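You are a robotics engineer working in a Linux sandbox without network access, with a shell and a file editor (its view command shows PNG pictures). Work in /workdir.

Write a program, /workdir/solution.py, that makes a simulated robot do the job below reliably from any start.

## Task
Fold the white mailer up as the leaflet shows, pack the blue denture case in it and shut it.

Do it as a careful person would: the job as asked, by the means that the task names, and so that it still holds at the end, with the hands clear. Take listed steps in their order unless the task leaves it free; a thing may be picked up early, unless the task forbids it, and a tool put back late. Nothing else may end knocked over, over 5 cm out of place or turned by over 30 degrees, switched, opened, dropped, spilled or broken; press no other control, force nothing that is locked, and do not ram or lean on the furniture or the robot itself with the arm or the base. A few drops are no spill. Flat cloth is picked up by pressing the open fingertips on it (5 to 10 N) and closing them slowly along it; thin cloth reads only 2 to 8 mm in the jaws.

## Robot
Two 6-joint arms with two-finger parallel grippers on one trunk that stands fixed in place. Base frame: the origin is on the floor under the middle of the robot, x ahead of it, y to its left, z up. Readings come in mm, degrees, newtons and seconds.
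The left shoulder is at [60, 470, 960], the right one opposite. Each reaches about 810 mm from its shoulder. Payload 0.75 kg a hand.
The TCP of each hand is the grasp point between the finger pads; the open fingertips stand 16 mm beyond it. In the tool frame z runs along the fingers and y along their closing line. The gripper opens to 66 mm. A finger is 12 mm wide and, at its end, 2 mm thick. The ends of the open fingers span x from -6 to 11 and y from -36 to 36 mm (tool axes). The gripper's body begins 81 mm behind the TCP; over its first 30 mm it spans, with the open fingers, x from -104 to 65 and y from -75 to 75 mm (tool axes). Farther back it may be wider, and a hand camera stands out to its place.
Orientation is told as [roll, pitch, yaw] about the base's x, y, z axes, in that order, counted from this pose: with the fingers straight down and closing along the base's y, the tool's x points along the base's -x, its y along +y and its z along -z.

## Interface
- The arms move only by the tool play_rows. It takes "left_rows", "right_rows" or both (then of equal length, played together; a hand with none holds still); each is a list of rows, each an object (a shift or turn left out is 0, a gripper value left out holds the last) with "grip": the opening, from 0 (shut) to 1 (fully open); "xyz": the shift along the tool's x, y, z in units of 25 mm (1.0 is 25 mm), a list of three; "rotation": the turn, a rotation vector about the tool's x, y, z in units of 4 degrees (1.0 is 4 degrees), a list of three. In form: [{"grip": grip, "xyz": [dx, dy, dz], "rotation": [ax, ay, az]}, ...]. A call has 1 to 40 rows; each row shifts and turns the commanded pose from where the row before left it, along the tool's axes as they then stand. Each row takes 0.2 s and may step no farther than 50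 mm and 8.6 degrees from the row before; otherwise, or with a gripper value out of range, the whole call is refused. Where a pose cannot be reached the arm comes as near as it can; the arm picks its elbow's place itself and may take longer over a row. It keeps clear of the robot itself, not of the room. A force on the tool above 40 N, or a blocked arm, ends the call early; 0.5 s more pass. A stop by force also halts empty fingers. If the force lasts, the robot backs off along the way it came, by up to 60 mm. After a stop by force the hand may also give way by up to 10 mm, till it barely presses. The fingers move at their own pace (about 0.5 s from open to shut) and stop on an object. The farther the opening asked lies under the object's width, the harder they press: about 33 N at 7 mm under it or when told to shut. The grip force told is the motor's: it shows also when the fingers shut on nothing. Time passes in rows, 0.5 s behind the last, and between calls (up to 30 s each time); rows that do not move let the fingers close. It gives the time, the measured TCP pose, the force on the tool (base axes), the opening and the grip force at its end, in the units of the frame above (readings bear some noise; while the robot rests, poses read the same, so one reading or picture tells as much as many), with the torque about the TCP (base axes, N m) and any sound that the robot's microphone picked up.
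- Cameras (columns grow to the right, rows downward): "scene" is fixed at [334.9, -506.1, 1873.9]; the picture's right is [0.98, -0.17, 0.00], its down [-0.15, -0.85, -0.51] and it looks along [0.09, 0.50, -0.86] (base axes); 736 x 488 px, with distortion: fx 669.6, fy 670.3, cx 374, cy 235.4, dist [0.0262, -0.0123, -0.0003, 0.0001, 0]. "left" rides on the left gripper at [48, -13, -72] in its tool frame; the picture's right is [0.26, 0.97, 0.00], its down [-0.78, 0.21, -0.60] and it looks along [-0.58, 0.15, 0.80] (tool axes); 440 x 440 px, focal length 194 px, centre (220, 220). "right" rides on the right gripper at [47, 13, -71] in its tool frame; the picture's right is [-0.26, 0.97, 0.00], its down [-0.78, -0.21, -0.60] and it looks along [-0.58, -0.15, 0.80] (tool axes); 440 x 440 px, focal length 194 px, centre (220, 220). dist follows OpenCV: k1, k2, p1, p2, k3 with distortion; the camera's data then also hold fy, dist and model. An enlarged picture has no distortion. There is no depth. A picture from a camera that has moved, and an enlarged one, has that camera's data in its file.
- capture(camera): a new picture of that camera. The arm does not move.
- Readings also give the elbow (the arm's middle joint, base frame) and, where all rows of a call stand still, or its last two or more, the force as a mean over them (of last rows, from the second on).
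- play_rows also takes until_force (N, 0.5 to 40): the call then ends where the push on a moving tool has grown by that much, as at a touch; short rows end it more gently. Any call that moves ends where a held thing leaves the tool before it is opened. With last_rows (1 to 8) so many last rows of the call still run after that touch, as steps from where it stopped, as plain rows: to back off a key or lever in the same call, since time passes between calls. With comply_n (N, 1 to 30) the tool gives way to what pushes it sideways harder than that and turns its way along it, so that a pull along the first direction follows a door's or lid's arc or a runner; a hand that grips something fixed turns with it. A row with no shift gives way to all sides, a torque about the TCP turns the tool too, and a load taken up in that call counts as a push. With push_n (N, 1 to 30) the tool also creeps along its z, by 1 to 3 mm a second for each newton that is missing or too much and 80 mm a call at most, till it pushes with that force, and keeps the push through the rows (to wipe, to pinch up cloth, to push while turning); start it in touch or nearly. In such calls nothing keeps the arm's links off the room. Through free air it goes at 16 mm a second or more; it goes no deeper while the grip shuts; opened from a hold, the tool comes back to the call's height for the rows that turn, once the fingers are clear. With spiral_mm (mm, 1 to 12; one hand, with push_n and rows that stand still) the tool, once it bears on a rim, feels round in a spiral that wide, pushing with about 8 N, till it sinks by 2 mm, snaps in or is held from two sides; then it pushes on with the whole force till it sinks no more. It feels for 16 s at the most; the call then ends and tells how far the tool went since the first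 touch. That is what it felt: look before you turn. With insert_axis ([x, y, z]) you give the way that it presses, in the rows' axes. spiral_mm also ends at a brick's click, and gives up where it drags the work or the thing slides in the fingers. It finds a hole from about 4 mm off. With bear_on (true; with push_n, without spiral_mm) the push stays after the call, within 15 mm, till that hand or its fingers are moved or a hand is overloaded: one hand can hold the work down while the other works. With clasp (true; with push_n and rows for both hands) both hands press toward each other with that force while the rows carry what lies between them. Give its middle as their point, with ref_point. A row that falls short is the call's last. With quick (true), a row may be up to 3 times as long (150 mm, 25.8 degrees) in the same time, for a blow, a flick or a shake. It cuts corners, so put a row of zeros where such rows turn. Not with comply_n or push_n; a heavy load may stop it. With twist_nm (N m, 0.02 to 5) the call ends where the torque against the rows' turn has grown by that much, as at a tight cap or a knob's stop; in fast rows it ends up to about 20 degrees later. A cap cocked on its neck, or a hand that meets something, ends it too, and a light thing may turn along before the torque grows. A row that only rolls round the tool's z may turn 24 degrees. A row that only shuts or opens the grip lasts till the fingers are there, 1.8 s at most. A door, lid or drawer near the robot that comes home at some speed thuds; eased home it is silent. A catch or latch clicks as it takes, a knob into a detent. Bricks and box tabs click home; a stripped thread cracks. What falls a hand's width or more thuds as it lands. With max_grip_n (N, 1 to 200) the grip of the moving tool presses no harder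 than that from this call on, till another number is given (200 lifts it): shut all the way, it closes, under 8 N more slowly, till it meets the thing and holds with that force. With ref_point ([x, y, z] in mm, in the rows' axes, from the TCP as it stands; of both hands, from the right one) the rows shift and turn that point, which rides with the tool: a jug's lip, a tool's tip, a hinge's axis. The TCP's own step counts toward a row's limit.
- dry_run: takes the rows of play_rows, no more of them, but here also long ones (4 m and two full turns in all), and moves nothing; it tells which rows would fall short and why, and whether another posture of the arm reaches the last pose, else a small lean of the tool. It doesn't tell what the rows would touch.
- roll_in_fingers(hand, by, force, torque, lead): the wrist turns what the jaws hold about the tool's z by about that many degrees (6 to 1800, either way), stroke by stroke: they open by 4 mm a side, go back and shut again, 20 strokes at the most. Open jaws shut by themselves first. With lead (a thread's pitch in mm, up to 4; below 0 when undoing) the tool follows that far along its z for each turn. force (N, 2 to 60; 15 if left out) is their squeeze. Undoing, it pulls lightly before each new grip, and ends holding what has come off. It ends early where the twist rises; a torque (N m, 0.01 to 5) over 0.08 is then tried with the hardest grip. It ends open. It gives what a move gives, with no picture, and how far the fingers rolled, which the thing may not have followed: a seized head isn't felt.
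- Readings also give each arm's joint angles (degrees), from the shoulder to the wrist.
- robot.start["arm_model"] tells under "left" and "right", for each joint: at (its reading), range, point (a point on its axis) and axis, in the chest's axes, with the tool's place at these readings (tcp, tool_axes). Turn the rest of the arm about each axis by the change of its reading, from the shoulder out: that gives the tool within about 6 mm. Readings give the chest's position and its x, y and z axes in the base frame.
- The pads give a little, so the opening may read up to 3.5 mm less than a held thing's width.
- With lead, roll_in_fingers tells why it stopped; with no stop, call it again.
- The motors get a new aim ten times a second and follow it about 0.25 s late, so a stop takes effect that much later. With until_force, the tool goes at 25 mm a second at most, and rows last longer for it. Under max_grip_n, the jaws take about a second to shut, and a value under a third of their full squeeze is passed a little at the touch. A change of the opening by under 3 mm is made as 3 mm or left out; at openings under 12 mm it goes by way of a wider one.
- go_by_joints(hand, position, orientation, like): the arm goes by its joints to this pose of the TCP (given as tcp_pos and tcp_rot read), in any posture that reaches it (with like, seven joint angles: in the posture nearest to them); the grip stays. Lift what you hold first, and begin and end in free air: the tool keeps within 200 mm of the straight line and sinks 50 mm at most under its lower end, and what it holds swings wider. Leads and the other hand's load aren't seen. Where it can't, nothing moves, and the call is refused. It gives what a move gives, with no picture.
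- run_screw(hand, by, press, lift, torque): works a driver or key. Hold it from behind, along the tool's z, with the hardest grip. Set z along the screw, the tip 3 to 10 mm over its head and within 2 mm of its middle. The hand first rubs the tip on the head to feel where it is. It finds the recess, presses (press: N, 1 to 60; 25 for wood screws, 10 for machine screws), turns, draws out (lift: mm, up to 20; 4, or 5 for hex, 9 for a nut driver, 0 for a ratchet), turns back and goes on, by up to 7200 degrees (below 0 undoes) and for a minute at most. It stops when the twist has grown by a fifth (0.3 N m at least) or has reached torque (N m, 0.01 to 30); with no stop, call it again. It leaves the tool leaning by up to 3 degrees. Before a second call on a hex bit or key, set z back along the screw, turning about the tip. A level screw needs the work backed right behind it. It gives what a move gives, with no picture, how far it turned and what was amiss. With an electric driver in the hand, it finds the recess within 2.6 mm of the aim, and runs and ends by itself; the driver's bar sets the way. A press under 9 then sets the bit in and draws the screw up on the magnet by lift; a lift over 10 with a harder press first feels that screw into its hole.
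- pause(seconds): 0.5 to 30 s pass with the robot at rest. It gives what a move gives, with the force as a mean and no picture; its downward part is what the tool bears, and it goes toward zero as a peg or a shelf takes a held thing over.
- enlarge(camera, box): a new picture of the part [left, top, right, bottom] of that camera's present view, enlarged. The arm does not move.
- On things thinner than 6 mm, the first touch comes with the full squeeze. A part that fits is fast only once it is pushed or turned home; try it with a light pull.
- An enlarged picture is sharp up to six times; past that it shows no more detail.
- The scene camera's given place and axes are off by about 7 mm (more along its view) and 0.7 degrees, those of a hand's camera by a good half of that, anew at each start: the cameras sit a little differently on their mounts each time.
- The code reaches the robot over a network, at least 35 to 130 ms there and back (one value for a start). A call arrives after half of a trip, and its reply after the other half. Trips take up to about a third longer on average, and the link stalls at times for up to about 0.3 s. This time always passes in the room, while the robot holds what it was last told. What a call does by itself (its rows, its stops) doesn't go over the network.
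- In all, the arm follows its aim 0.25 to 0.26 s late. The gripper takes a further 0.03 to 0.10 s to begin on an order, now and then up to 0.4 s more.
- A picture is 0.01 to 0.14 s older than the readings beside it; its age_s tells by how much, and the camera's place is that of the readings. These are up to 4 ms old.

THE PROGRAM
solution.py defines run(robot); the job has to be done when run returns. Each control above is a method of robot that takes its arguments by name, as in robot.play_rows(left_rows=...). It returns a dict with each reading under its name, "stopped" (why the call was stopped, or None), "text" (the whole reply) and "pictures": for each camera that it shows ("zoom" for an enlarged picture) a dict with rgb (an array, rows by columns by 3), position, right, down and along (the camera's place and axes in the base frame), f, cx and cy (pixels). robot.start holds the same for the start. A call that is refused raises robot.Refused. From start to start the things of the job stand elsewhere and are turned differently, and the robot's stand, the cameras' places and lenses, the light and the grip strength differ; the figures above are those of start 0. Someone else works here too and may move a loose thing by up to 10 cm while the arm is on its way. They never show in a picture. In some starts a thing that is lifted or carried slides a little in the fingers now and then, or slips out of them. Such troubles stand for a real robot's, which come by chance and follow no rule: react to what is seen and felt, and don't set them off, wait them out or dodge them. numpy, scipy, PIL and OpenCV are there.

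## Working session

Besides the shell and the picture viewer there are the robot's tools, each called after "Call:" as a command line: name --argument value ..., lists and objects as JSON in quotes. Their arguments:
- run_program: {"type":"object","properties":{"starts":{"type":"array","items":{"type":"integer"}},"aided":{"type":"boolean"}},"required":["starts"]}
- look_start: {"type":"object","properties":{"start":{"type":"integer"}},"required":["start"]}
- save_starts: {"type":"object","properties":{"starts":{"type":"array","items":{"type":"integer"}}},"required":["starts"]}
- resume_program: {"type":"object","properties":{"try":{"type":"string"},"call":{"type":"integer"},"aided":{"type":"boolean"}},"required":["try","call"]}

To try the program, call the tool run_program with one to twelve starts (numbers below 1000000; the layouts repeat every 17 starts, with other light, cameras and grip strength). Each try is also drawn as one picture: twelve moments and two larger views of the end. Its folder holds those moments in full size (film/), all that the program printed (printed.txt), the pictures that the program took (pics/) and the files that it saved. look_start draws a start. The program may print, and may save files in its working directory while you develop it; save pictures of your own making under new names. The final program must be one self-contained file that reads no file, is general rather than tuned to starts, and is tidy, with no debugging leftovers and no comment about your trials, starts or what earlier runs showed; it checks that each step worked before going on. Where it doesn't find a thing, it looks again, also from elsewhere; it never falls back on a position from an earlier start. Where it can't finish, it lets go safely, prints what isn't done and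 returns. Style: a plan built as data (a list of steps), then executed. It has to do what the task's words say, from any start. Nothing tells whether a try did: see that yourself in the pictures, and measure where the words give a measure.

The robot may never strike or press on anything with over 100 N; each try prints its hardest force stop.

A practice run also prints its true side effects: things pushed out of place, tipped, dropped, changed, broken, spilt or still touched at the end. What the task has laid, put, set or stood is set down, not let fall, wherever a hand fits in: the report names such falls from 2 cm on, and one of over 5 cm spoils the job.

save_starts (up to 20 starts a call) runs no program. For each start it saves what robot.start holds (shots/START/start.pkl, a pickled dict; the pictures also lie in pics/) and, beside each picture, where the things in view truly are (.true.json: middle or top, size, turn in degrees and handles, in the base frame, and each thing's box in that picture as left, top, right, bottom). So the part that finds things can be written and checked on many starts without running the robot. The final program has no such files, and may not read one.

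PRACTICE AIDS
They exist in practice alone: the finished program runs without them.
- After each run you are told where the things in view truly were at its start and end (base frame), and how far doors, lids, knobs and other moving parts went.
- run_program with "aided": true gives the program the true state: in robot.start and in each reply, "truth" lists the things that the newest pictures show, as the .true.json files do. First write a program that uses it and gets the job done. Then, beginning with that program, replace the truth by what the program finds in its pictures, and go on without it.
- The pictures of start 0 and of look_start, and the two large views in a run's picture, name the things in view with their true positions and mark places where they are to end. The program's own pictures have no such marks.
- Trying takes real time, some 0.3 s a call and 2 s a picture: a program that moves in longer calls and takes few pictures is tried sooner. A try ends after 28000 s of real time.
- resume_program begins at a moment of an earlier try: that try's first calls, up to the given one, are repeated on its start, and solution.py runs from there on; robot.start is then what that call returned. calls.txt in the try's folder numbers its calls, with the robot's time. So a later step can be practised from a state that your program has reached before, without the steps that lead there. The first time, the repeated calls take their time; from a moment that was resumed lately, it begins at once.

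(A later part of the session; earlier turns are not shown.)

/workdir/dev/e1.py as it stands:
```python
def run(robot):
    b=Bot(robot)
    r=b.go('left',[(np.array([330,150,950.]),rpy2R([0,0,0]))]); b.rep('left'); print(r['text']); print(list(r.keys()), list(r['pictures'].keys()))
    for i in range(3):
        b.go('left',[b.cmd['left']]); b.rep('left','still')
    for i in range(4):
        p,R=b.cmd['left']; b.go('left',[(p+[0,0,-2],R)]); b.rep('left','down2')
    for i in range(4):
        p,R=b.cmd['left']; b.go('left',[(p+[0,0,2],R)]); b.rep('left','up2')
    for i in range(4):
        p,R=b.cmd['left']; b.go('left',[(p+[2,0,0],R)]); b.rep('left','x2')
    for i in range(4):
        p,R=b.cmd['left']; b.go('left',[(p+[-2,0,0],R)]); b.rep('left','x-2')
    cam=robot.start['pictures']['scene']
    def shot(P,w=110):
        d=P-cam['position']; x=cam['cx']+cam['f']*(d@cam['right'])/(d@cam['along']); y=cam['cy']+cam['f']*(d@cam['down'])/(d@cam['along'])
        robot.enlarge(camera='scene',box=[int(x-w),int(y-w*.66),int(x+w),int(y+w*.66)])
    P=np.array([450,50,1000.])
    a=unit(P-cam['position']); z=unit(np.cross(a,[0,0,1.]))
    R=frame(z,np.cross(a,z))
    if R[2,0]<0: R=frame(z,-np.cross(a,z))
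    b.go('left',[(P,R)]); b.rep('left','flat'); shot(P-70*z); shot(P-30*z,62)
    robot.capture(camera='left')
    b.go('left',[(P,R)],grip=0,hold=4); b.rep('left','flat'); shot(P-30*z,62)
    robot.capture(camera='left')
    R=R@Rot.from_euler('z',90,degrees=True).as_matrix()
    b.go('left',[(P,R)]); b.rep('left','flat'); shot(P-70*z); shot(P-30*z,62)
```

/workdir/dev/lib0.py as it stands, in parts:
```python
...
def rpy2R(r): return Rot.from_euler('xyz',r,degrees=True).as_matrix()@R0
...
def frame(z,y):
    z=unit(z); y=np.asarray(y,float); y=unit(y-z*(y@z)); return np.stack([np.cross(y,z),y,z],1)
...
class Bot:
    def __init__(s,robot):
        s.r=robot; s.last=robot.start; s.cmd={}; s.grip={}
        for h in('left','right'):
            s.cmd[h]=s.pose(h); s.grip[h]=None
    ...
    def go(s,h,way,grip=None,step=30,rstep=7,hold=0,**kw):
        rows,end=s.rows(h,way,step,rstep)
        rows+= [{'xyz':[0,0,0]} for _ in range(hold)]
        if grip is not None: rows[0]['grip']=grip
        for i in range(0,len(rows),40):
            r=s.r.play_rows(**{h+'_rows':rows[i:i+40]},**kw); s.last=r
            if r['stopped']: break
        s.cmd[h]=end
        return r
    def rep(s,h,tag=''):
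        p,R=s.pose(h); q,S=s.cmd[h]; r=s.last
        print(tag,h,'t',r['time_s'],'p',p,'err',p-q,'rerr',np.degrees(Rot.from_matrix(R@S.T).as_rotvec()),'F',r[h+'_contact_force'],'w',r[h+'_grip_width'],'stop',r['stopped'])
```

View /workdir/pics/t.png

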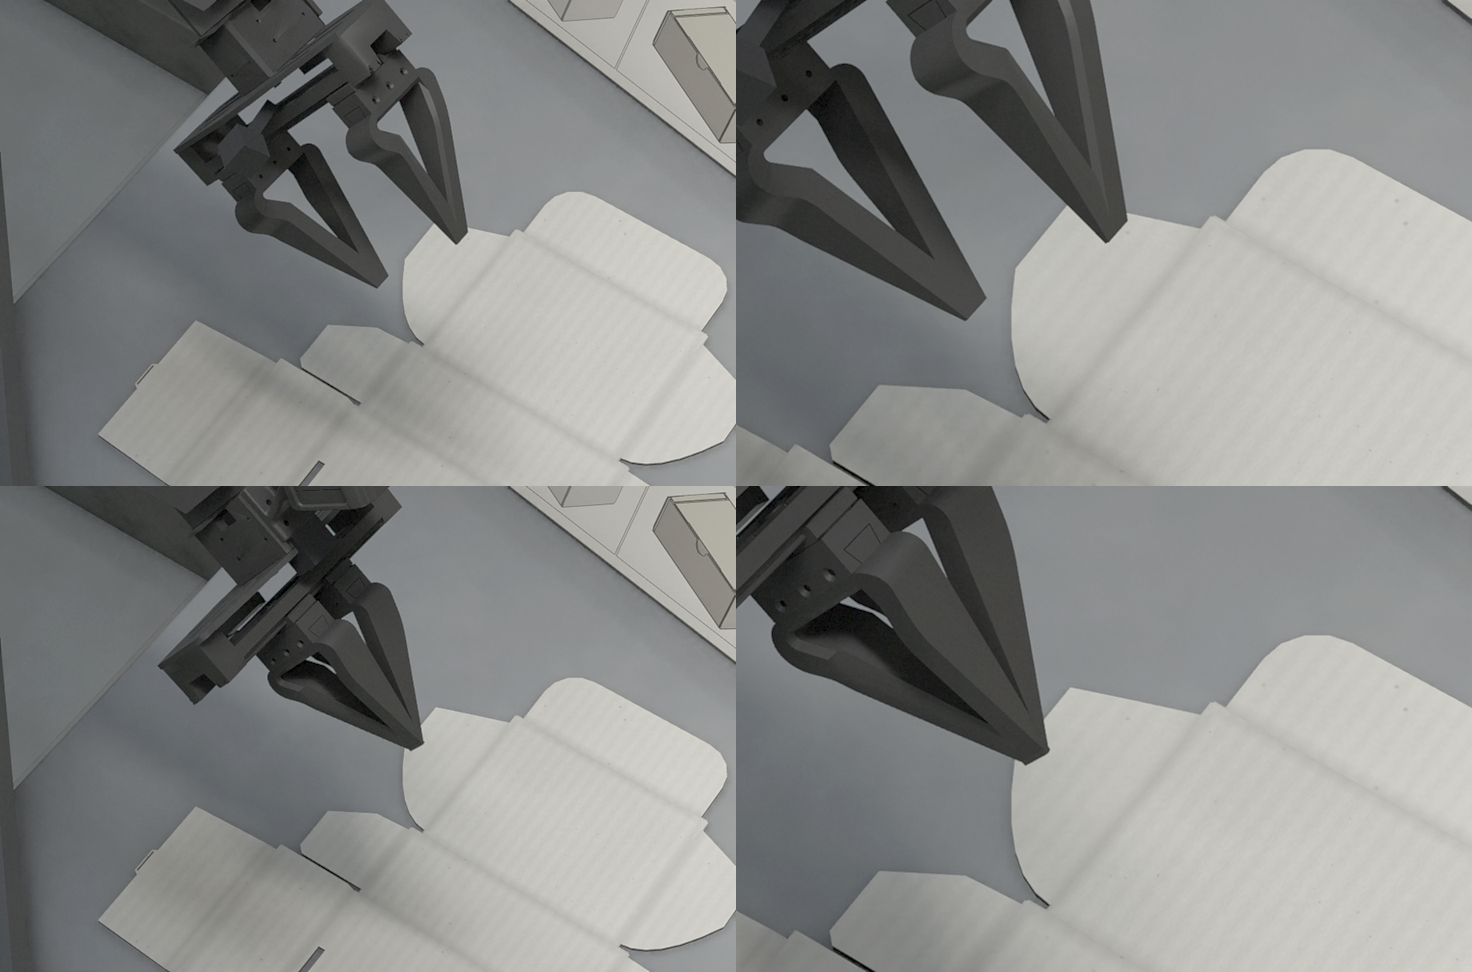

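```bash
cd /workdir; cat > dev/maps.py <<'E'
import pickle,numpy as np,cv2
def proj(cam,P):
    d=P-np.array(cam['position']); z=d@np.array(cam['along']); x=d@np.array(cam['right'])/z;y=d@np.array(cam['down'])/z
    if 'dist' in cam:
        k=cam['dist']; r2=x*x+y*y; g=1+k[0]*r2+k[1]*r2*r2; x=x*g;y=y*g
    return np.stack([cam['cx']+cam['f']*x,cam['cy']+cam.get('fy',cam['f'])*y],-1)
tiles=[]
s=0.3
for i in range(17):
    cam=pickle.load(open(f'shots/{i}/start.pkl','rb'))['pictures']['scene']
    Y,X=np.meshgrid(np.arange(700,-500,-1/s),np.arange(950,-50,-1/s))
    P=np.stack([X,Y,X*0+740],-1); q=proj(cam,P).astype(np.float32)
    o=cv2.remap(cam['rgb'][...,::-1].copy(),q[...,0],q[...,1],cv2.INTER_LINEAR)
    o=(255*(o/255.)**0.7).astype(np.uint8)
    f=lambda x,y:(int((700-y)*s),int((950-x)*s))
    for y in(470,-470): cv2.circle(o,f(60,y),4,(0,0,255),-1); cv2.circle(o,f(60,y),int(600*s),(0,0,255),1)
    for x in range(0,901,200):
        for y in range(-400,601,200): cv2.circle(o,f(x,y),1,(0,255,0),-1)
    cv2.putText(o,str(i),(5,20),0,.7,(0,255,255),2)
    tiles.append(o)
    if i in (0,2,6):
        pass
tiles+= [tiles[0]*0]*3
cv2.imwrite('pics/t.png',np.vstack([np.hstack(tiles[4*r:4*r+4]) for r in range(5)]))
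def back(cam,u,v,z):
    d=np.array(cam['along'])+np.array(cam['right'])*(u-cam['cx'])/cam['f']+np.array(cam['down'])*(v-cam['cy'])/cam['f']
    p=np.array(cam['position']);return p+d*(z-p[2])/d[2]
for i,pts in ((2,[(225,68),(207,480)]),(6,[(184,12),(208,480)]),(12,[(157,128),(355,480)]),(13,[(1018-736,60),(1023-736,480)])):
    cam=pickle.load(open(f'shots/{i}/start.pkl','rb'))['pictures']['scene']
    for z in(833,): print(i,z,[np.round(back(cam,*p,z)) for p in pts])
for i in range(17):
    d=pickle.load(open(f'shots/{i}/start.pkl','rb'));c=d['pictures']['scene']
    print(i,c['position'],round(c['f']),c['rgb'].shape[:2],d['left_tcp_pos'],d['right_tcp_pos'],d['chest position'][2],d['left_tcp_rot'])
E
python3 dev/maps.py
```

```text
2 833 [array([180., 606., 833.]), array([ 173., -206.,  833.])]
6 833 [array([182., 603., 833.]), array([187., -54., 833.])]
12 833 [array([184., 596., 833.]), array([171., -83., 833.])]
13 833 [array([181., 611., 833.]), array([ 201., -201.,  833.])]
0 [ 334.9 -506.1 1873.9] 670 (488, 736) [274.8, 91.0, 1065.8] [326.1, -715.8, 1019.5] 960.0 [1.0, 0.6, -0.3]
1 [ 647.9 -248.5 1677.3] 602 (488, 736) [336.1, 108.6, 991.1] [390.8, -211.6, 969.0] 959.9 [1.0, 0.8, -0.1]
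2 [ 403.4 -395.3 1868.5] 670 (488, 736) [401.0, 404.7, 1046.0] [388.0, -622.3, 992.9] 960.0 [0.2, 1.1, -0.1]
3 [ 352.9 -107.1 1711.2] 524 (488, 736) [383.7, 231.4, 1049.0] [345.6, -65.2, 999.1] 959.9 [0.8, 1.0, -0.3]
4 [ 407.5 -312.7 1906.3] 670 (488, 736) [385.2, 313.8, 983.9] [387.0, -622.5, 956.5] 959.8 [0.5, 1.0, -0.1]
5 [ 296.6  109.1 1733.1] 520 (488, 736) [406.4, 411.2, 1064.5] [348.5, -49.6, 1016.9] 960.1 [0.3, 1.0, -0.1]
6 [ 383.9  -49.  1651.6] 655 (488, 736) [423.6, 370.5, 1026.8] [342.6, -78.5, 970.8] 959.9 [0.2, 1.2, -0.1]
7 [ 578.  -239.8 1651.5] 524 (488, 736) [363.7, 204.1, 990.8] [316.4, -156.8, 1025.8] 959.8 [0.7, 0.9, -0.2]
8 [ 335.2   58.4 1741.7] 489 (488, 736) [328.8, 316.9, 1044.3] [287.2, -7.8, 1040.9] 959.9 [0.6, 1.0, -0.1]
9 [ 304.5 -471.8 1872.5] 670 (488, 736) [326.3, 136.2, 1003.9] [322.1, -719.3, 992.0] 959.9 [1.0, 0.8, -0.2]
10 [ 318.2  -82.7 1757.2] 552 (488, 736) [372.7, 188.7, 991.9] [332.5, -117.2, 1039.5] 960.0 [0.8, 0.8, -0.2]
11 [ 379.9 -148.5 1624. ] 670 (488, 736) [367.9, 284.5, 980.6] [344.4, -70.5, 963.5] 960.0 [0.7, 1.0, -0.2]
12 [ 243.8  -21.5 1914.9] 670 (488, 736) [319.8, 478.7, 998.2] [409.5, -558.4, 931.4] 960.0 [0.0, 0.9, 0.0]
13 [ 333.5 -283.2 1939.5] 670 (488, 736) [354.8, 220.6, 1017.6] [373.5, -649.4, 973.2] 959.8 [0.7, 0.8, -0.2]
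14 [-140.7  319.2 1453.7] 616 (488, 736) [401.2, 258.3, 1012.4] [347.7, -54.9, 1032.7] 960.0 [0.7, 1.0, -0.2]
15 [ 170.8 -594.  1486. ] 670 (488, 736) [351.4, 35.7, 1016.3] [338.6, -244.6, 1072.9] 959.9 [1.2, 0.8, -0.3]
16 [ 398.4 -165.9 1630.8] 614 (488, 736) [364.0, 351.7, 1010.6] [348.3, -46.0, 972.4] 960.0 [0.3, 1.0, -0.1]
```

View /workdir/pics/t.png

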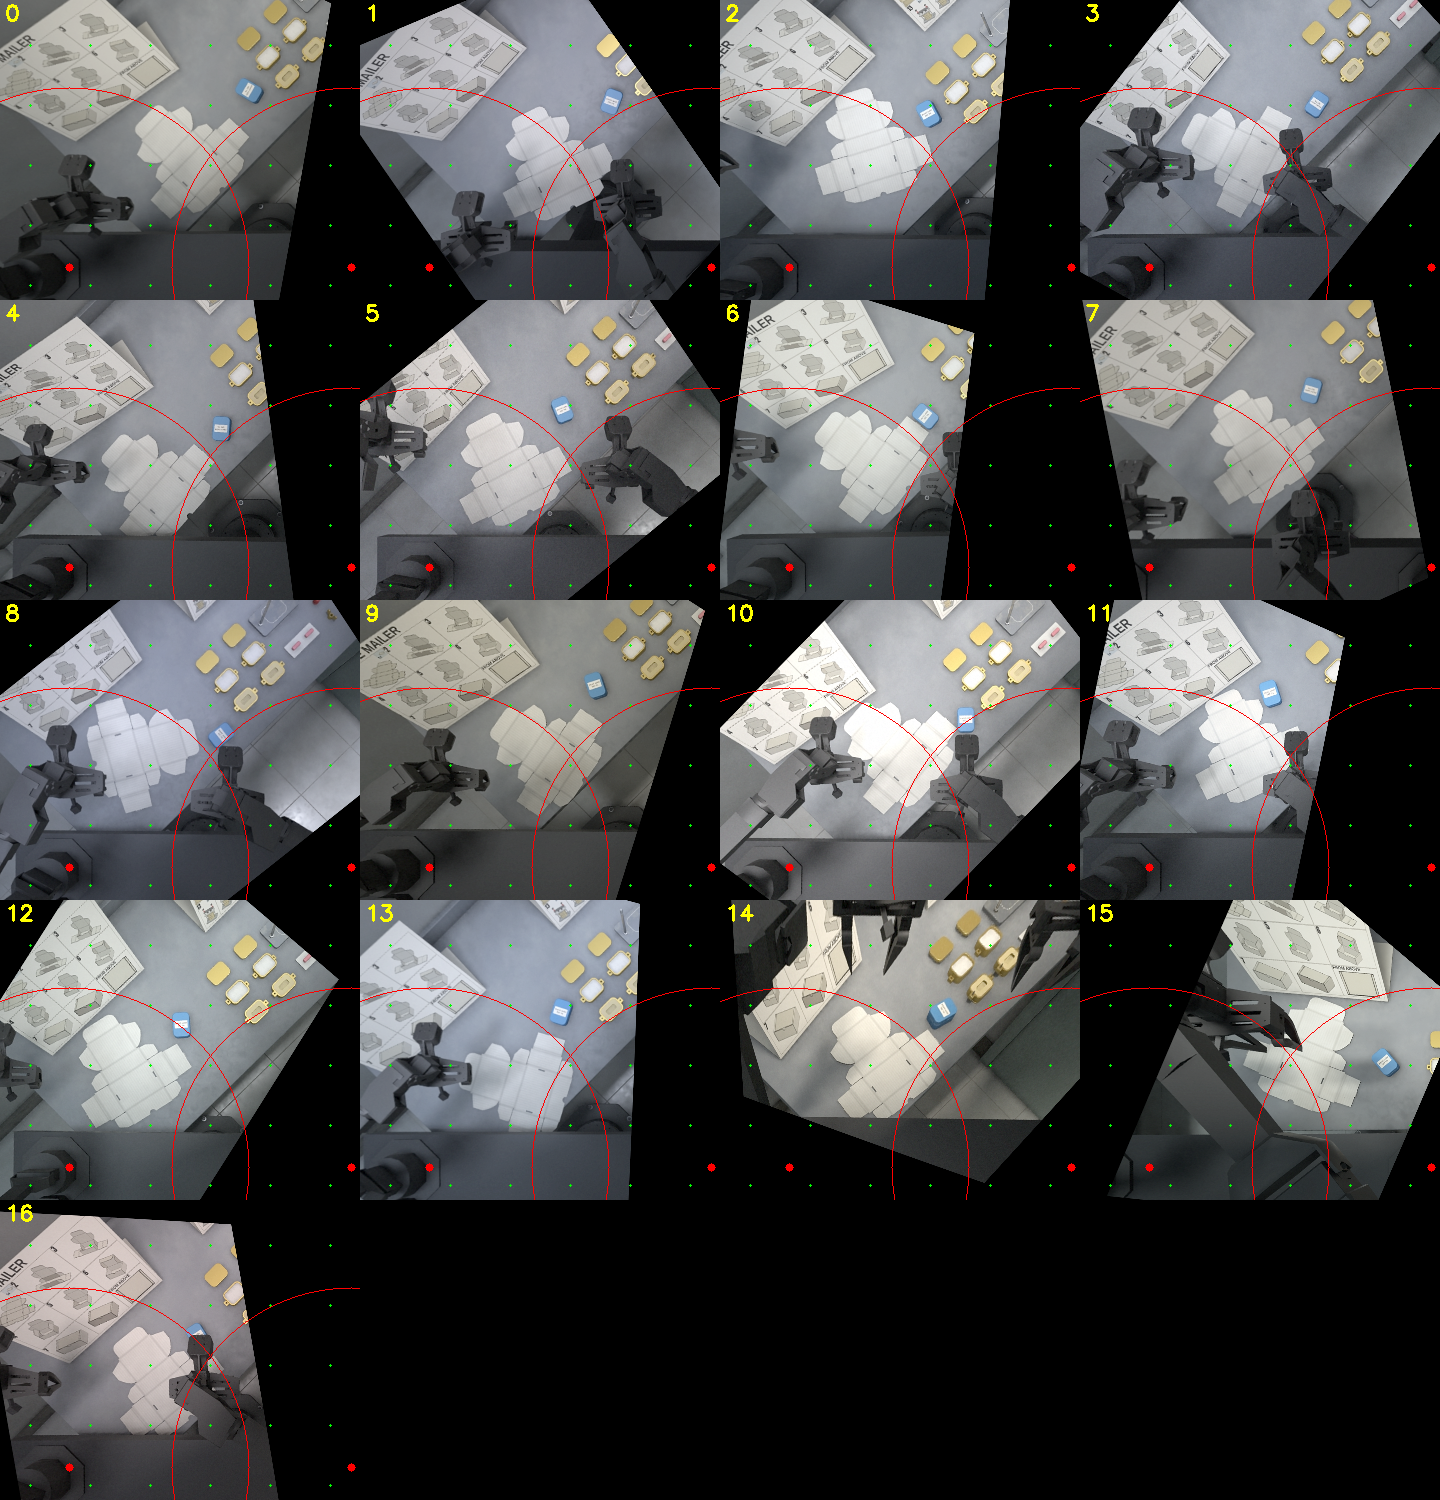

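```bash
cd /workdir; cat >> dev/lib0.py <<'E'
SH={'left':np.array([60.,470,960]),'right':np.array([60.,-470,960])}
def Ry(a): c,s=np.cos(a),np.sin(a); return np.array([[c,0,s],[0,1,0],[-s,0,c]])
def Rz(a): c,s=np.cos(a),np.sin(a); return np.array([[c,-s,0],[s,c,0],[0,0,1]])
def Rx(a): c,s=np.cos(a),np.sin(a); return np.array([[1,0,0],[0,c,-s],[0,s,c]])
LU=np.hypot(60,300); AU=np.arctan2(60,300)
def ik(h,p,R):
    w=p-200*R[:,2]-SH[h]; hd=np.arctan2(w[1],w[0]); r=np.hypot(w[0],w[1]); D=np.hypot(r,w[2])
    c=(D*D-LU*LU-300**2)/(2*LU*300)
    if abs(c)>1: return None
    e=np.arccos(c); q2=np.arctan2(r,w[2])-np.arctan2(300*np.sin(e),LU+300*np.cos(e))-AU; q3=e+AU
    M=(Rz(hd)@Ry(q2+q3)).T@R
    q5=np.arccos(np.clip(M[2,2],-1,1)); q4=np.arctan2(M[1,2],M[0,2]); q6=np.arctan2(M[2,1],-M[2,0])
    return np.degrees([hd,q2,q3,q4,q5,q6])
def truth(r):
    return {t['name'].replace('white mailer ',''):t for t in r['truth']}
def short(n): return ''.join(w[0] for w in n.split()) if ' ' in n else n
def tr(r):
    T=truth(r); m=T.get('white mailer')
    return (f"{m['centre']} y{m['yaw']} t{m['tilt']} " if m else '')+' '.join(f"{short(k)}={t['now']:.0f}" for k,t in sorted(T.items()) if 'now' in t and abs(t['now'])>0.6)
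class Box:
    def __init__(s,r):
        m=truth(r)['white mailer']; s.c=np.array([m['centre'][0],m['centre'][1],740.]); s.R=Rz(np.radians(m['yaw']))
    def P(s,*p): return s.c+s.R@np.array(p,float)
    def D(s,*p): return s.R@np.array(p,float)
TIP=np.array([0,0,16.])
def tip(P,R): return (P-R@TIP,R)
def tilt(az,t): 
    az,t=np.radians([az,t]); return np.array([np.cos(az)*np.sin(t),np.sin(az)*np.sin(t),-np.cos(t)])
def shot(robot,P,w=110):
    cam=robot.start['pictures']['scene'] if not hasattr(robot,'_cam') else robot._cam
    d=P-cam['position']; x=cam['cx']+cam['f']*(d@cam['right'])/(d@cam['along']); y=cam['cy']+cam['f']*(d@cam['down'])/(d@cam['along'])
    return robot.enlarge(camera='scene',box=[max(0,int(x-w)),max(0,int(y-w*.66)),min(736,int(x+w)),min(488,int(y+w*.66))])
E
python3 - <<'E'
import sys; sys.path.insert(0,'/workdir/dev')
from lib0 import *
d=pickle.load(open('/workdir/shots/0/start.pkl','rb'))
for h in('left','right'): print(ik(h,np.array(d[h+'_tcp_pos']),rpy2R(d[h+'_tcp_rot'])),d[h+'_joint angles'])
E
cat > dev/e2.py <<'E'
def run(robot):
    b=Bot(robot); B=Box(robot.start)
    Rr=frame(B.D(*tilt(90,35)),B.D(-1,0,0))
    print(ik('right',*tip(B.P(20,0,3),Rr)))
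    b.go('right',[(np.array([330,-300,1000.]),rpy2R([0,0,30])),tip(B.P(40,-20,100),Rr),tip(B.P(30,0,25),Rr)],grip=0); b.rep('right')
    robot.capture(camera='right')
    for z in (10,5,0,-5,-10,-15):
        b.go('right',[tip(B.P(30,0,z),Rr)],hold=2); b.rep('right',z)
    robot.capture(camera='right')
    Rl=frame(B.D(*tilt(0,35)),B.D(0,1,0))
    print(ik('left',*tip(B.P(-205,25,3),Rl)))
    b.go('left',[tip(B.P(-205,25,100),Rl),tip(B.P(-205,25,25),Rl)],grip=0); b.rep('left')
    robot.capture(camera='left')
    for z in (10,5,0,-4,-8):
        b.go('left',[tip(B.P(-205,25,z),Rl)],hold=2); b.rep('left',z)
    robot.capture(camera='left')
    for u in (-198,-192,-186,-180):
        r=b.go('left',[tip(B.P(u,25,-4),Rl)],hold=2); b.rep('left',u); print(tr(r))
    robot.capture(camera='left')
    shot(robot,B.P(-100,0,0))
    for a in (0,5,10,20,30,45,60):
        a_=np.radians(a)
        r=b.go('left',[tip(B.P(-138-42*np.cos(a_),25,2+42*np.sin(a_)),Rl)],hold=1,step=5); b.rep('left',a); print(tr(r))
    robot.capture(camera='left')
    shot(robot,B.P(-100,0,0))
E
cat dev/lib0.py dev/e2.py > solution.py
```

```text
[-60.4  16.3  67.1  -0.   97.8 -60.1] [60.4, 16.4, 0.0, 67.0, 0.0, 97.8, 60.2]
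[-42.6   2.   95.4  -0.2  84.2 -42.6] [-42.6, 2.1, 0.0, 95.3, -0.2, 84.2, -42.6]
```

Call:
run_program --starts '[0]' --aided true

```text
start 0: the program ran to its end; ended at 34 s after 32 calls; force stops 0; side effects: lab box is still touched; picture: runs/004_start0/film.png
truly, at the start (base frame, mm): white mailer middle [382.0, 44.0, 741.0], turned -44.0 degrees; blue denture case middle [635.0, -128.0, 754.0], turned -31.0 degrees; white mailer inside top [384.0, 47.0, 743.0], turned -44.0 degrees; white mailer left outer wall middle [306.0, 117.0, 741.0], turned to -0.0 degrees (shut 90.0, open 0.0); white mailer left front ear middle [259.0, 57.0, 741.0], turned to -0.0 degrees (shut 90.0, open 0.0); white mailer left wall top middle [285.0, 138.0, 741.0], turned to -0.0 degrees (shut 90.0, open 0.0); white mailer left inner wall middle [264.0, 158.0, 741.0], turned to -0.0 degrees (shut 90.0, open 0.0); white mailer left back ear middle [365.0, 166.0, 741.0], turned to 0.0 degrees (shut 90.0, open 0.0); white mailer front wall middle [327.0, -12.0, 741.0], turned to 0.0 degrees (shut 90.0, open 0.0); white mailer back wall middle [436.0, 100.0, 741.0], turned to -0.0 degrees (shut 90.0, open 0.0); white mailer left lid wing middle [428.0, 215.0, 741.0], turned to 0.0 degrees (shut 90.0, open 0.0); white mailer right front ear middle [398.0, -79.0, 741.0], turned to -0.0 degrees (shut 90.0, open 0.0); white mailer right outer wall middle [457.0, -30.0, 741.0], turned to -0.0 degrees (shut 90.0, open 0.0); white mailer lid middle [489.0, 154.0, 741.0], turned to -0.0 degrees (shut 90.0, open 0.0); white mailer right back ear middle [505.0, 31.0, 741.0], turned to 0.0 degrees (shut 90.0, open 0.0); white mailer right wall top middle [478.0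, -50.0, 741.0], turned to -0.0 degrees (shut 90.0, open 0.0)
truly, at the end (base frame, mm): white mailer middle [393.0, 61.0, 741.0], turned -44.0 degrees; blue denture case middle [635.0, -128.0, 754.0], turned -31.0 degrees; white mailer inside top [396.0, 64.0, 743.0], turned -44.0 degrees; white mailer right outer wall middle [469.0, -11.0, 742.0], turned to 0.0 degrees (shut 90.0, open 0.0); white mailer right front ear middle [410.0, -61.0, 742.0], turned to 0.0 degrees (shut 90.0, open 0.0); white mailer front wall middle [339.0, 5.0, 742.0], turned to 0.0 degrees (shut 90.0, open 0.0); white mailer right wall top middle [490.0, -32.0, 742.0], turned to -0.0 degrees (shut 90.0, open 0.0); white mailer left inner wall middle [274.0, 175.0, 742.0], turned to -0.0 degrees (shut 90.0, open 0.0); white mailer right back ear middle [516.0, 50.0, 742.0], turned to 0.0 degrees (shut 90.0, open 0.0); white mailer back wall middle [447.0, 118.0, 742.0], turned to 0.0 degrees (shut 90.0, open 0.0); white mailer left wall top middle [295.0, 155.0, 742.0], turned to -0.0 degrees (shut 90.0, open 0.0); white mailer right inner wall middle [511.0, -52.0, 742.0], turned to -0.0 degrees (shut 90.0, open 0.0); white mailer left outer wall middle [317.0, 134.0, 742.0], turned to 0.2 degrees (shut 90.0, open 0.0); white mailer left back ear middle [376.0, 184.0, 742.0], turned to 0.0 degrees (shut 90.0, open 0.0); white mailer left front ear middle [270.0, 73.0, 742.0], turned to 0.0 degrees (shut 90.0, open 0.0); white mailer right lid wing middle [562.0, 114.0, 742.0], turned to 0.0 degrees (shut 90.0, open 0.0)
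truly, parts that move: white mailer left outer wall turns from 90 (shut) to 0 (open) degrees: -0 at the start, -0 to 0.2 on the way, 0.2 at the end; white mailer left front ear turns from 90 (shut) to 0 (open) degrees: -0 at the start, -0 to -0 on the way, 0 at the end; white mailer left wall top turns from 90 (shut) to 0 (open) degrees: -0 at the start, -0 to -0 on the way, -0 at the end; white mailer left inner wall turns from 90 (shut) to 0 (open) degrees: -0 at the start, -0 to -0 on the way, -0 at the end; white mailer left back ear turns from 90 (shut) to 0 (open) degrees: 0 at the start, 0 to 0 on the way, 0 at the end; white mailer front wall turns from 90 (shut) to 0 (open) degrees: 0 at the start, 0 to 0 on the way, 0 at the end; white mailer back wall turns from 90 (shut) to 0 (open) degrees: -0 at the start, -0 to -0 on the way, 0 at the end; white mailer left lid wing turns from 90 (shut) to 0 (open) degrees: 0 at the start, 0 to 0 on the way, 0 at the end
.9] w 0.0 stop None
-15 right t 13.4 p [411.5  18.5 761.8] err [14.3  1.9 23.7] rerr [ 1.4 -2.4 -0.1] F [-6.1, -10.2, 26.0] w 0.0 stop None
[ -60.2   21.5  150.6  159.7   27.5 -175.3]
 left t 16.7 p [245.8 207.  816.3] err [ 0.5 -3.8 38.2] rerr [-0.8 -0.2 -0. ] F [1.1, -0.1, 1.8] w 0.0 stop None
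10 left t 17.5 p [246.5 207.5 810.1] err [ 1.2 -3.3 47. ] rerr [-0.7 -0.3 -0. ] F [-0.3, -0.7, 2.7] w 0.0 stop None
5 left t 18.3 p [246.4 207.5 809.9] err [ 1.1 -3.3 51.8] rerr [-0.7 -0.3 -0.1] F [0.8, 0.0, 2.0] w 0.0 stop None
0 left t 19.0 p [246.4 207.6 809.9] err [ 1.1 -3.2 56.8] rerr [-0.7 -0.3 -0.1] F [-0.1, 0.4, 2.0] w 0.0 stop None
-4 left t 19.8 p [246.4 207.6 809.8] err [ 1.1 -3.2 60.7] rerr [-0.7 -0.3 -0.1] F [0.1, -0.2, 1.1] w 0.0 stop None
-8 left t 20.6 p [246.3 207.7 809.8] err [ 1.  -3.1 64.7] rerr [-0.7 -0.3 -0.1] F [0.0, 0.3, 1.9] w 0.0 stop None
-198 left t 21.8 p [248.7 205.8 810.5] err [-1.6 -0.1 61.4] rerr [-0.3  0.  -0.1] F [-2.1, 1.6, -0.3] w 0.0 stop None
[393.0, 61.0, 741.0] y-44.0 t0 
-192 left t 23.0 p [253.  201.2 811.4] err [-1.7 -0.5 62.3] rerr [-0.5 -0.1 -0.1] F [-1.1, 2.6, 0.5] w 0.0 stop None
[393.0, 61.0, 741.0] y-44.0 t0 
-186 left t 24.1 p [259.  197.2 811.5] err [ 0.  -0.4 62.4] rerr [-0.5 -0.1  0.1] F [-0.8, 2.7, 0.8] w 0.0 stop None
[393.0, 61.0, 741.0] y-44.0 t0 
-180 left t 25.3 p [262.5 192.5 810.8] err [-0.8 -0.9 61.7] rerr [-0.5 -0.1 -0.1] F [-1.6, 1.6, 1.2] w 0.0 stop None
[393.0, 61.0, 741.0] y-44.0 t0 
0 left t 26.6 p [261.9 194.7 812.7] err [-1.4  1.3 57.6] rerr [ 0.1  0.3 -0. ] F [-0.9, -0.8, -2.0] w 0.0 stop None
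[393.0, 61.0, 741.0] y-44.0 t0 
5 left t 27.6 p [261.8 194.9 815.5] err [-1.6  1.6 56.7] rerr [0.3 0.4 0. ] F [-0.5, -1.1, -2.4] w 0.0 stop None
[393.0, 61.0, 741.0] y-44.0 t0 
10 left t 28.6 p [261.9 194.8 819.1] err [-1.8  1.8 56.7] rerr [ 0.3  0.4 -0.1] F [-1.5, -0.6, -2.0] w 0.0 stop None
[393.0, 61.0, 741.0] y-44.0 t0 
20 left t 29.7 p [263.4 192.9 826.2] err [-1.7  1.3 56.7] rerr [0.3 0.4 0. ] F [-1.0, -0.3, -1.8] w 0.0 stop None
[393.0, 61.0, 741.0] y-44.0 t0 
30 left t 30.9 p [265.2 190.2 832.4] err [-2.1  0.7 56.3] rerr [ 0.3  0.4 -0.1] F [-0.2, -0.1, -0.7] w 0.0 stop None
[393.0, 61.0, 741.0] y-44.0 t0 
45 left t 32.3 p [270.4 186.  841.5] err [-1.7  1.1 56.7] rerr [ 0.3  0.4 -0. ] F [-0.4, 0.1, -1.5] w 0.0 stop None
[393.0, 61.0, 741.0] y-44.0 t0 
60 left t 33.6 p [276.  180.8 847.8] err [-2.4  2.  56.3] rerr [ 0.4  0.4 -0.1] F [-0.1, -0.5, -1.1] w 0.0 stop None
[393.0, 61.0, 741.0] y-44.0 t0
```

```bash
cd /workdir; head -12 runs/004_start0/printed.txt | cut -c1-300; cat runs/004_start0/calls.txt | head -5; ls runs/004_start0/pics | tr '\n' ' '; cat > dev/mont.py <<'E'
import sys,glob
from PIL import Image,ImageDraw
def mont(fs,cols=3,h=440,g=0.7,out='/workdir/pics/t.png'):
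    ims=[]
    for f in fs:
        im=Image.open(f).convert('RGB'); im=im.resize((int(im.width*h/im.height),h),Image.LANCZOS).point(lambda v:int(255*(v/255)**g))
        ImageDraw.Draw(im).text((3,3),f.split('/')[-1],fill=(255,255,0)); ims.append(im)
    rows=[ims[i:i+cols] for i in range(0,len(ims),cols)]
    W=Image.new('RGB',(max(sum(i.width for i in r) for r in rows),h*len(rows)))
    for j,r in enumerate(rows):
        x=0
        for im in r: W.paste(im,(x,j*h)); x+=im.width
    W.save(out)
if __name__=='__main__':
    mont(sys.argv[3:],int(sys.argv[1]),int(sys.argv[2]))
E
python3 dev/mont.py 3 400 $(ls runs/004_start0/pics/*.png | grep -v 000_ | head -6)
```

```text
[ 58.7  46.7  85.6 -28.8  15.1  38.4]
 right t 6.4 p [401.3   1.3 765.5] err [  4.1 -15.3 -12.6] rerr [-2.3  0.1 -0.5] F [-1.7, -4.3, 1.2] w 0.0 stop None
10 right t 7.6 p [405.    7.2 762.1] err [ 7.8 -9.4 -1. ] rerr [-1.  -0.9 -0.2] F [-3.4, -5.8, 10.9] w 0.0 stop None
5 right t 8.8 p [406.4   9.7 762. ] err [ 9.2 -6.9  3.9] rerr [-0.5 -1.2 -0.2] F [-4.8, -6.6, 14.1] w 0.0 stop None
0 right t 10.0 p [407.9  12.8 762.1] err [10.7 -3.8  9. ] rerr [ 0.1 -1.5 -0.1] F [-5.2, -8.5, 18.1] w 0.0 stop None
-5 right t 11.1 p [409.   14.6 761.9] err [11.8 -2.  13.8] rerr [ 0.5 -1.9 -0.1] F [-5.1, -8.4, 19.7] w 0.0 stop None
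-10 right t 12.3 p [410.3  16.9 761.7] err [13.1  0.3 18.6] rerr [ 1.  -2.2 -0. ] F [-5.9, -10.0, 22.9] w 0.0 stop None
-15 right t 13.4 p [411.5  18.5 761.8] err [14.3  1.9 23.7] rerr [ 1.4 -2.4 -0.1] F [-6.1, -10.2, 26.0] w 0.0 stop None
[ -60.2   21.5  150.6  159.7   27.5 -175.3]
 left t 16.7 p [245.8 207.  816.3] err [ 0.5 -3.8 38.2] rerr [-0.8 -0.2 -0. ] F [1.1, -0.1, 1.8] w 0.0 stop None
10 left t 17.5 p [246.5 207.5 810.1] err [ 1.2 -3.3 47. ] rerr [-0.7 -0.3 -0. ] F [-0.3, -0.7, 2.7] w 0.0 stop None
5 left t 18.3 p [246.4 207.5 809.9] err [ 1.1 -3.3 51.8] rerr [-0.7 -0.3 -0.1] F [0.8, 0.0, 2.0] w 0.0 stop None
1 6.4 s play_rows
2 6.4 s capture
3 7.6 s play_rows
4 8.8 s play_rows
5 10.0 s play_rows
000_left.json 000_left.png 000_right.json 000_right.png 000_scene.json 000_scene.png 003_right.json 003_right.png 011_right.json 011_right.png 013_left.json 013_left.png 020_left.json 020_left.png 026_left.json 026_left.png 027_zoom.json 027_zoom.png 037_left.json 037_left.png 038_zoom.json 038_zoom.png 
```

View /workdir/pics/t.png

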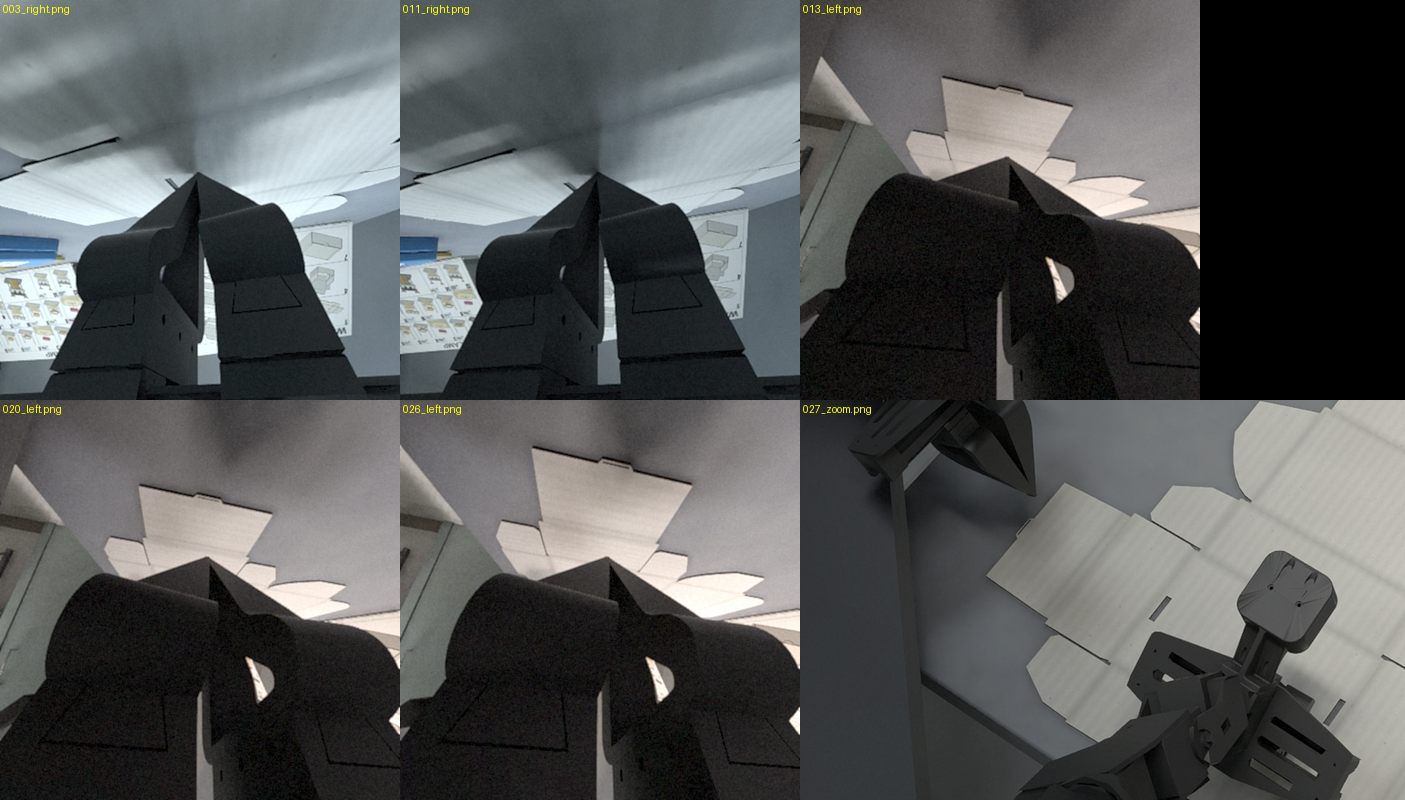

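```bash
cd /workdir; python3 - <<'E'
s=open('dev/lib0.py').read()
s=s.replace("""        s.cmd[h]=end
        return r""","""        s.cmd[h]=end
        s.log.append(({k:v for k,v in r.items() if k!='pictures'},dict(s.cmd),h)); pickle.dump(s.log,open('log.pkl','wb'))
        extra=[l for l in r['text'].split('\\n') if not l.startswith(('time_s','left_','right_','chest','left joints','right joints'))]
        if extra: print('   >>',extra)
        return r""").replace("s.r=robot;","s.r=robot; s.log=[];")
s=s.replace("def rep(s,h,tag=''):","def rep(s,h,tag='',B=None):").replace("print(tag,h,'t',r['time_s'],'p',p,","p_=p if B is None else B.R.T@(p+R@TIP-B.c)\n        print(tag,h[0],r['time_s'],'p',p_,").replace("'rerr',np.degrees(Rot.from_matrix(R@S.T).as_rotvec()),","").replace("'w',r[h+'_grip_width'],'stop',r['stopped'])","r['stopped'] or '',tr(r) if 'truth' in r else '')")
open('dev/lib0.py','w').write(s)
E
cat > dev/e2.py <<'E'
def run(robot):
    b=Bot(robot); B=Box(robot.start)
    Rr=frame(B.D(*tilt(100,35)),B.D(-1,0,0))
    b.go('right',[tip(B.P(40,-20,130),Rr),tip(B.P(30,0,45),Rr)],grip=0); b.rep('right','',B)
    for z in (30,20,15,10,5):
        b.go('right',[tip(B.P(30,0,z),Rr)],hold=2); b.rep('right',z,B)
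    Rl=frame(B.D(*tilt(0,25)),B.D(0,1,0))
    b.go('left',[tip(B.P(-205,25,100),Rl),tip(B.P(-205,25,25),Rl)],grip=0); b.rep('left','',B)
    robot.capture(camera='left')
    for z in (10,5,0,-4,-8):
        b.go('left',[tip(B.P(-205,25,z),Rl)],hold=2); b.rep('left',z,B)
    robot.capture(camera='left')
    for u in (-198,-192,-186,-180):
        r=b.go('left',[tip(B.P(u,25,-4),Rl)],hold=2); b.rep('left',u,B)
    robot.capture(camera='left')
    shot(robot,B.P(-100,0,0))
    for a in (0,5,10,20,30,45,60):
        a_=np.radians(a)
        r=b.go('left',[tip(B.P(-138-42*np.cos(a_),25,2+42*np.sin(a_)),Rl)],hold=1,step=5); b.rep('left',a,B)
    robot.capture(camera='left')
    shot(robot,B.P(-100,0,0))
E
cat dev/lib0.py dev/e2.py > solution.py
```

```text
(no output)
```

Call:
run_program --starts '[7]' --aided true

```text
start 7: the program ran to its end; ended at 32 s after 29 calls; force stops 1, the hardest at 44 N; side effects: lab box is still touched; picture: runs/005_start7/film.png
truly, at the start (base frame, mm): white mailer middle [419.0, 47.0, 741.0], turned -56.0 degrees; blue denture case middle [651.0, -92.0, 754.0], turned -106.0 degrees; white mailer inside top [423.0, 49.0, 743.0], turned -56.0 degrees; white mailer left inner wall middle [327.0, 182.0, 741.0], turned to -0.0 degrees (shut 90.0, open 0.0); white mailer left wall top middle [343.0, 158.0, 741.0], turned to -0.0 degrees (shut 90.0, open 0.0); white mailer left outer wall middle [360.0, 134.0, 741.0], turned to -0.0 degrees (shut 90.0, open 0.0); white mailer left back ear middle [428.0, 170.0, 741.0], turned to 0.0 degrees (shut 90.0, open 0.0); white mailer left front ear middle [301.0, 84.0, 741.0], turned to -0.0 degrees (shut 90.0, open 0.0); white mailer left lid wing middle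 [499.0, 205.0, 741.0], turned to 0.0 degrees (shut 90.0, open 0.0); white mailer back wall middle [484.0, 91.0, 741.0], turned to -0.0 degrees (shut 90.0, open 0.0); white mailer right front ear middle [411.0, -77.0, 741.0], turned to -0.0 degrees (shut 90.0, open 0.0); white mailer lid middle [547.0, 134.0, 741.0], turned to -0.0 degrees (shut 90.0, open 0.0); white mailer front wall middle [355.0, 3.0, 741.0], turned to 0.0 degrees (shut 90.0, open 0.0); white mailer right outer wall middle [478.0, -40.0, 741.0], turned to -0.0 degrees (shut 90.0, open 0.0); white mailer right wall top middle [495.0, -65.0, 741.0], turned to -0.0 degrees (shut 90.0, open 0.0); white mailer right inner wall middle [511.0, -89.0, 741.0], turned to -0.0 degrees (shut 90.0, open 0.0)
truly, at the end (base frame, mm): white mailer middle [423.0, 50.0, 741.0], turned -56.0 degrees; blue denture case middle [651.0, -92.0, 754.0], turned -106.0 degrees; white mailer inside top [426.0, 52.0, 743.0], turned -56.0 degrees; white mailer left inner wall middle [330.0, 185.0, 742.0], turned to -0.0 degrees (shut 90.0, open 0.0); white mailer left wall top middle [347.0, 161.0, 742.0], turned to -0.0 degrees (shut 90.0, open 0.0); white mailer front wall middle [359.0, 6.0, 742.0], turned to 0.0 degrees (shut 90.0, open 0.0); white mailer right outer wall middle [482.0, -37.0, 742.0], turned to 0.0 degrees (shut 90.0, open 0.0); white mailer left outer wall middle [364.0, 136.0, 742.0], turned to 0.0 degrees (shut 90.0, open 0.0); white mailer back wall middle [487.0, 94.0, 742.0], turned to 0.0 degrees (shut 90.0, open 0.0); white mailer right front ear middle [415.0, -74.0, 742.0], turned to 0.0 degrees (shut 90.0, open 0.0); white mailer left back ear middle [431.0, 173.0, 742.0], turned to 0.0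 degrees (shut 90.0, open 0.0); white mailer right wall top middle [499.0, -62.0, 742.0], turned to -0.0 degrees (shut 90.0, open 0.0); white mailer right back ear middle [541.0, 13.0, 742.0], turned to 0.0 degrees (shut 90.0, open 0.0); white mailer right inner wall middle [515.0, -86.0, 742.0], turned to -0.0 degrees (shut 90.0, open 0.0); white mailer left front ear middle [305.0, 87.0, 742.0], turned to 0.0 degrees (shut 90.0, open 0.0); white mailer left lid wing middle [502.0, 208.0, 742.0], turned to 0.0 degrees (shut 90.0, open 0.0)
truly, parts that move: white mailer left inner wall turns from 90 (shut) to 0 (open) degrees: -0 at the start, -0 to -0 on the way, -0 at the end; white mailer left wall top turns from 90 (shut) to 0 (open) degrees: -0 at the start, -0 to -0 on the way, -0 at the end; white mailer left outer wall turns from 90 (shut) to 0 (open) degrees: -0 at the start, -0 to -0 on the way, 0 at the end; white mailer left back ear turns from 90 (shut) to 0 (open) degrees: 0 at the start, 0 to 0 on the way, 0 at the end; white mailer left front ear turns from 90 (shut) to 0 (open) degrees: -0 at the start, -0 to -0 on the way, 0 at the end; white mailer left lid wing turns from 90 (shut) to 0 (open) degrees: 0 at the start, 0 to 0 on the way, 0 at the end; white mailer back wall turns from 90 (shut) to 0 (open) degrees: -0 at the start, -0 to -0 on the way, 0 at the end; white mailer right front ear turns from 90 (shut) to 0 (open) degrees: -0 at the start, -0 to -0 on the way, 0 at the end
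0, 50.0, 741.0] y-56.0 t0 
5 l 14.6 p [-198.9   25.6   10.7] err [ 3.8 -4.5  5.6] F [-0.7, -0.5, 1.3]  [422.0, 50.0, 741.0] y-56.0 t0 
0 l 15.9 p [-200.1   25.1    4.4] err [ 2.7 -3.9  4.3] F [-2.1, -0.6, 1.7]  [422.0, 50.0, 741.0] y-56.0 t0 
-4 l 17.1 p [-199.8   25.3    3.5] err [ 3.  -4.   7.4] F [-8.4, 7.9, 16.6]  [422.0, 50.0, 741.0] y-56.0 t0 
-8 l 18.3 p [-199.7   25.2    3.5] err [ 2.9 -4.  11.3] F [-16.9, 13.9, 31.5]  [422.0, 50.0, 741.0] y-56.0 t0 
   >> ['stops so far: 1, the hardest at 44 N', 'stopped in row 3 (left hand): the force on the tool passed its limit at 44 N (the readings are from after the stop); the commanded pose is now the measured one']
-198 l 19.5 p [-198.7   28.1    4.2] err [2.  2.5 8.1] F [0.7, -1.0, -0.6] stopped in row 3 (left hand): the force on the tool passed its limit at 44 N (the readings are from after the stop); the commanded pose is now the measured one [422.0, 51.0, 742.0] y-56.0 t0 
   >> ['stops so far: 1, the hardest at 44 N']
-192 l 20.8 p [-195.3   26.9    4.2] err [-0.5  3.9  8.1] F [-1.4, 2.0, 0.7]  [422.0, 51.0, 741.0] y-56.0 t0 
   >> ['stops so far: 1, the hardest at 44 N']
-186 l 22.0 p [-190.6   27.6    4.1] err [-0.6  5.4  8. ] F [-1.9, 2.5, 1.4]  [422.0, 51.0, 741.0] y-56.0 t0 
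   >> ['stops so far: 1, the hardest at 44 N']
-180 l 23.2 p [-183.7   27.5    5.3] err [-0.2  4.7  9.2] F [-3.4, 3.4, 2.5]  [423.0, 50.0, 742.0] y-56.0 t0 
   >> ['stops so far: 1, the hardest at 44 N']
0 l 24.7 p [-184.8   26.7    4.9] err [-1.3  5.   2.9] F [0.9, -1.2, -2.4]  [423.0, 50.0, 741.0] y-56.0 t0 
   >> ['stops so far: 1, the hardest at 44 N']
5 l 25.7 p [-184.6   26.6    7.7] err [-1.4  4.9  2. ] F [2.1, -0.1, -2.6]  [423.0, 50.0, 741.0] y-56.0 t0 
   >> ['stops so far: 1, the hardest at 44 N']
10 l 26.7 p [-183.5   25.6   12.3] err [-1.8  3.8  3. ] F [1.6, -0.4, -2.5]  [423.0, 50.0, 741.0] y-56.0 t0 
   >> ['stops so far: 1, the hardest at 44 N']
20 l 27.9 p [-184.1   25.4   18.5] err [-3.4  5.8  2.1] F [0.5, -0.7, -2.2]  [423.0, 50.0, 741.0] y-56.0 t0 
   >> ['stops so far: 1, the hardest at 44 N']
30 l 29.2 p [-182.7   25.2   23.8] err [-4.4  7.1  0.8] F [-1.0, -0.9, -1.4]  [423.0, 50.0, 741.0] y-56.0 t0 
   >> ['stops so far: 1, the hardest at 44 N']
45 l 30.7 p [-175.4   25.3   32.6] err [-4.   6.6  0.9] F [1.2, 0.0, -2.5]  [423.0, 50.0, 741.0] y-56.0 t0 
   >> ['stops so far: 1, the hardest at 44 N']
60 l 32.1 p [-167.    25.7   39.3] err [-3.8  7.   0.9] F [0.3, 0.0, -3.2]  [423.0, 50.0, 741.0] y-56.0 t0
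```

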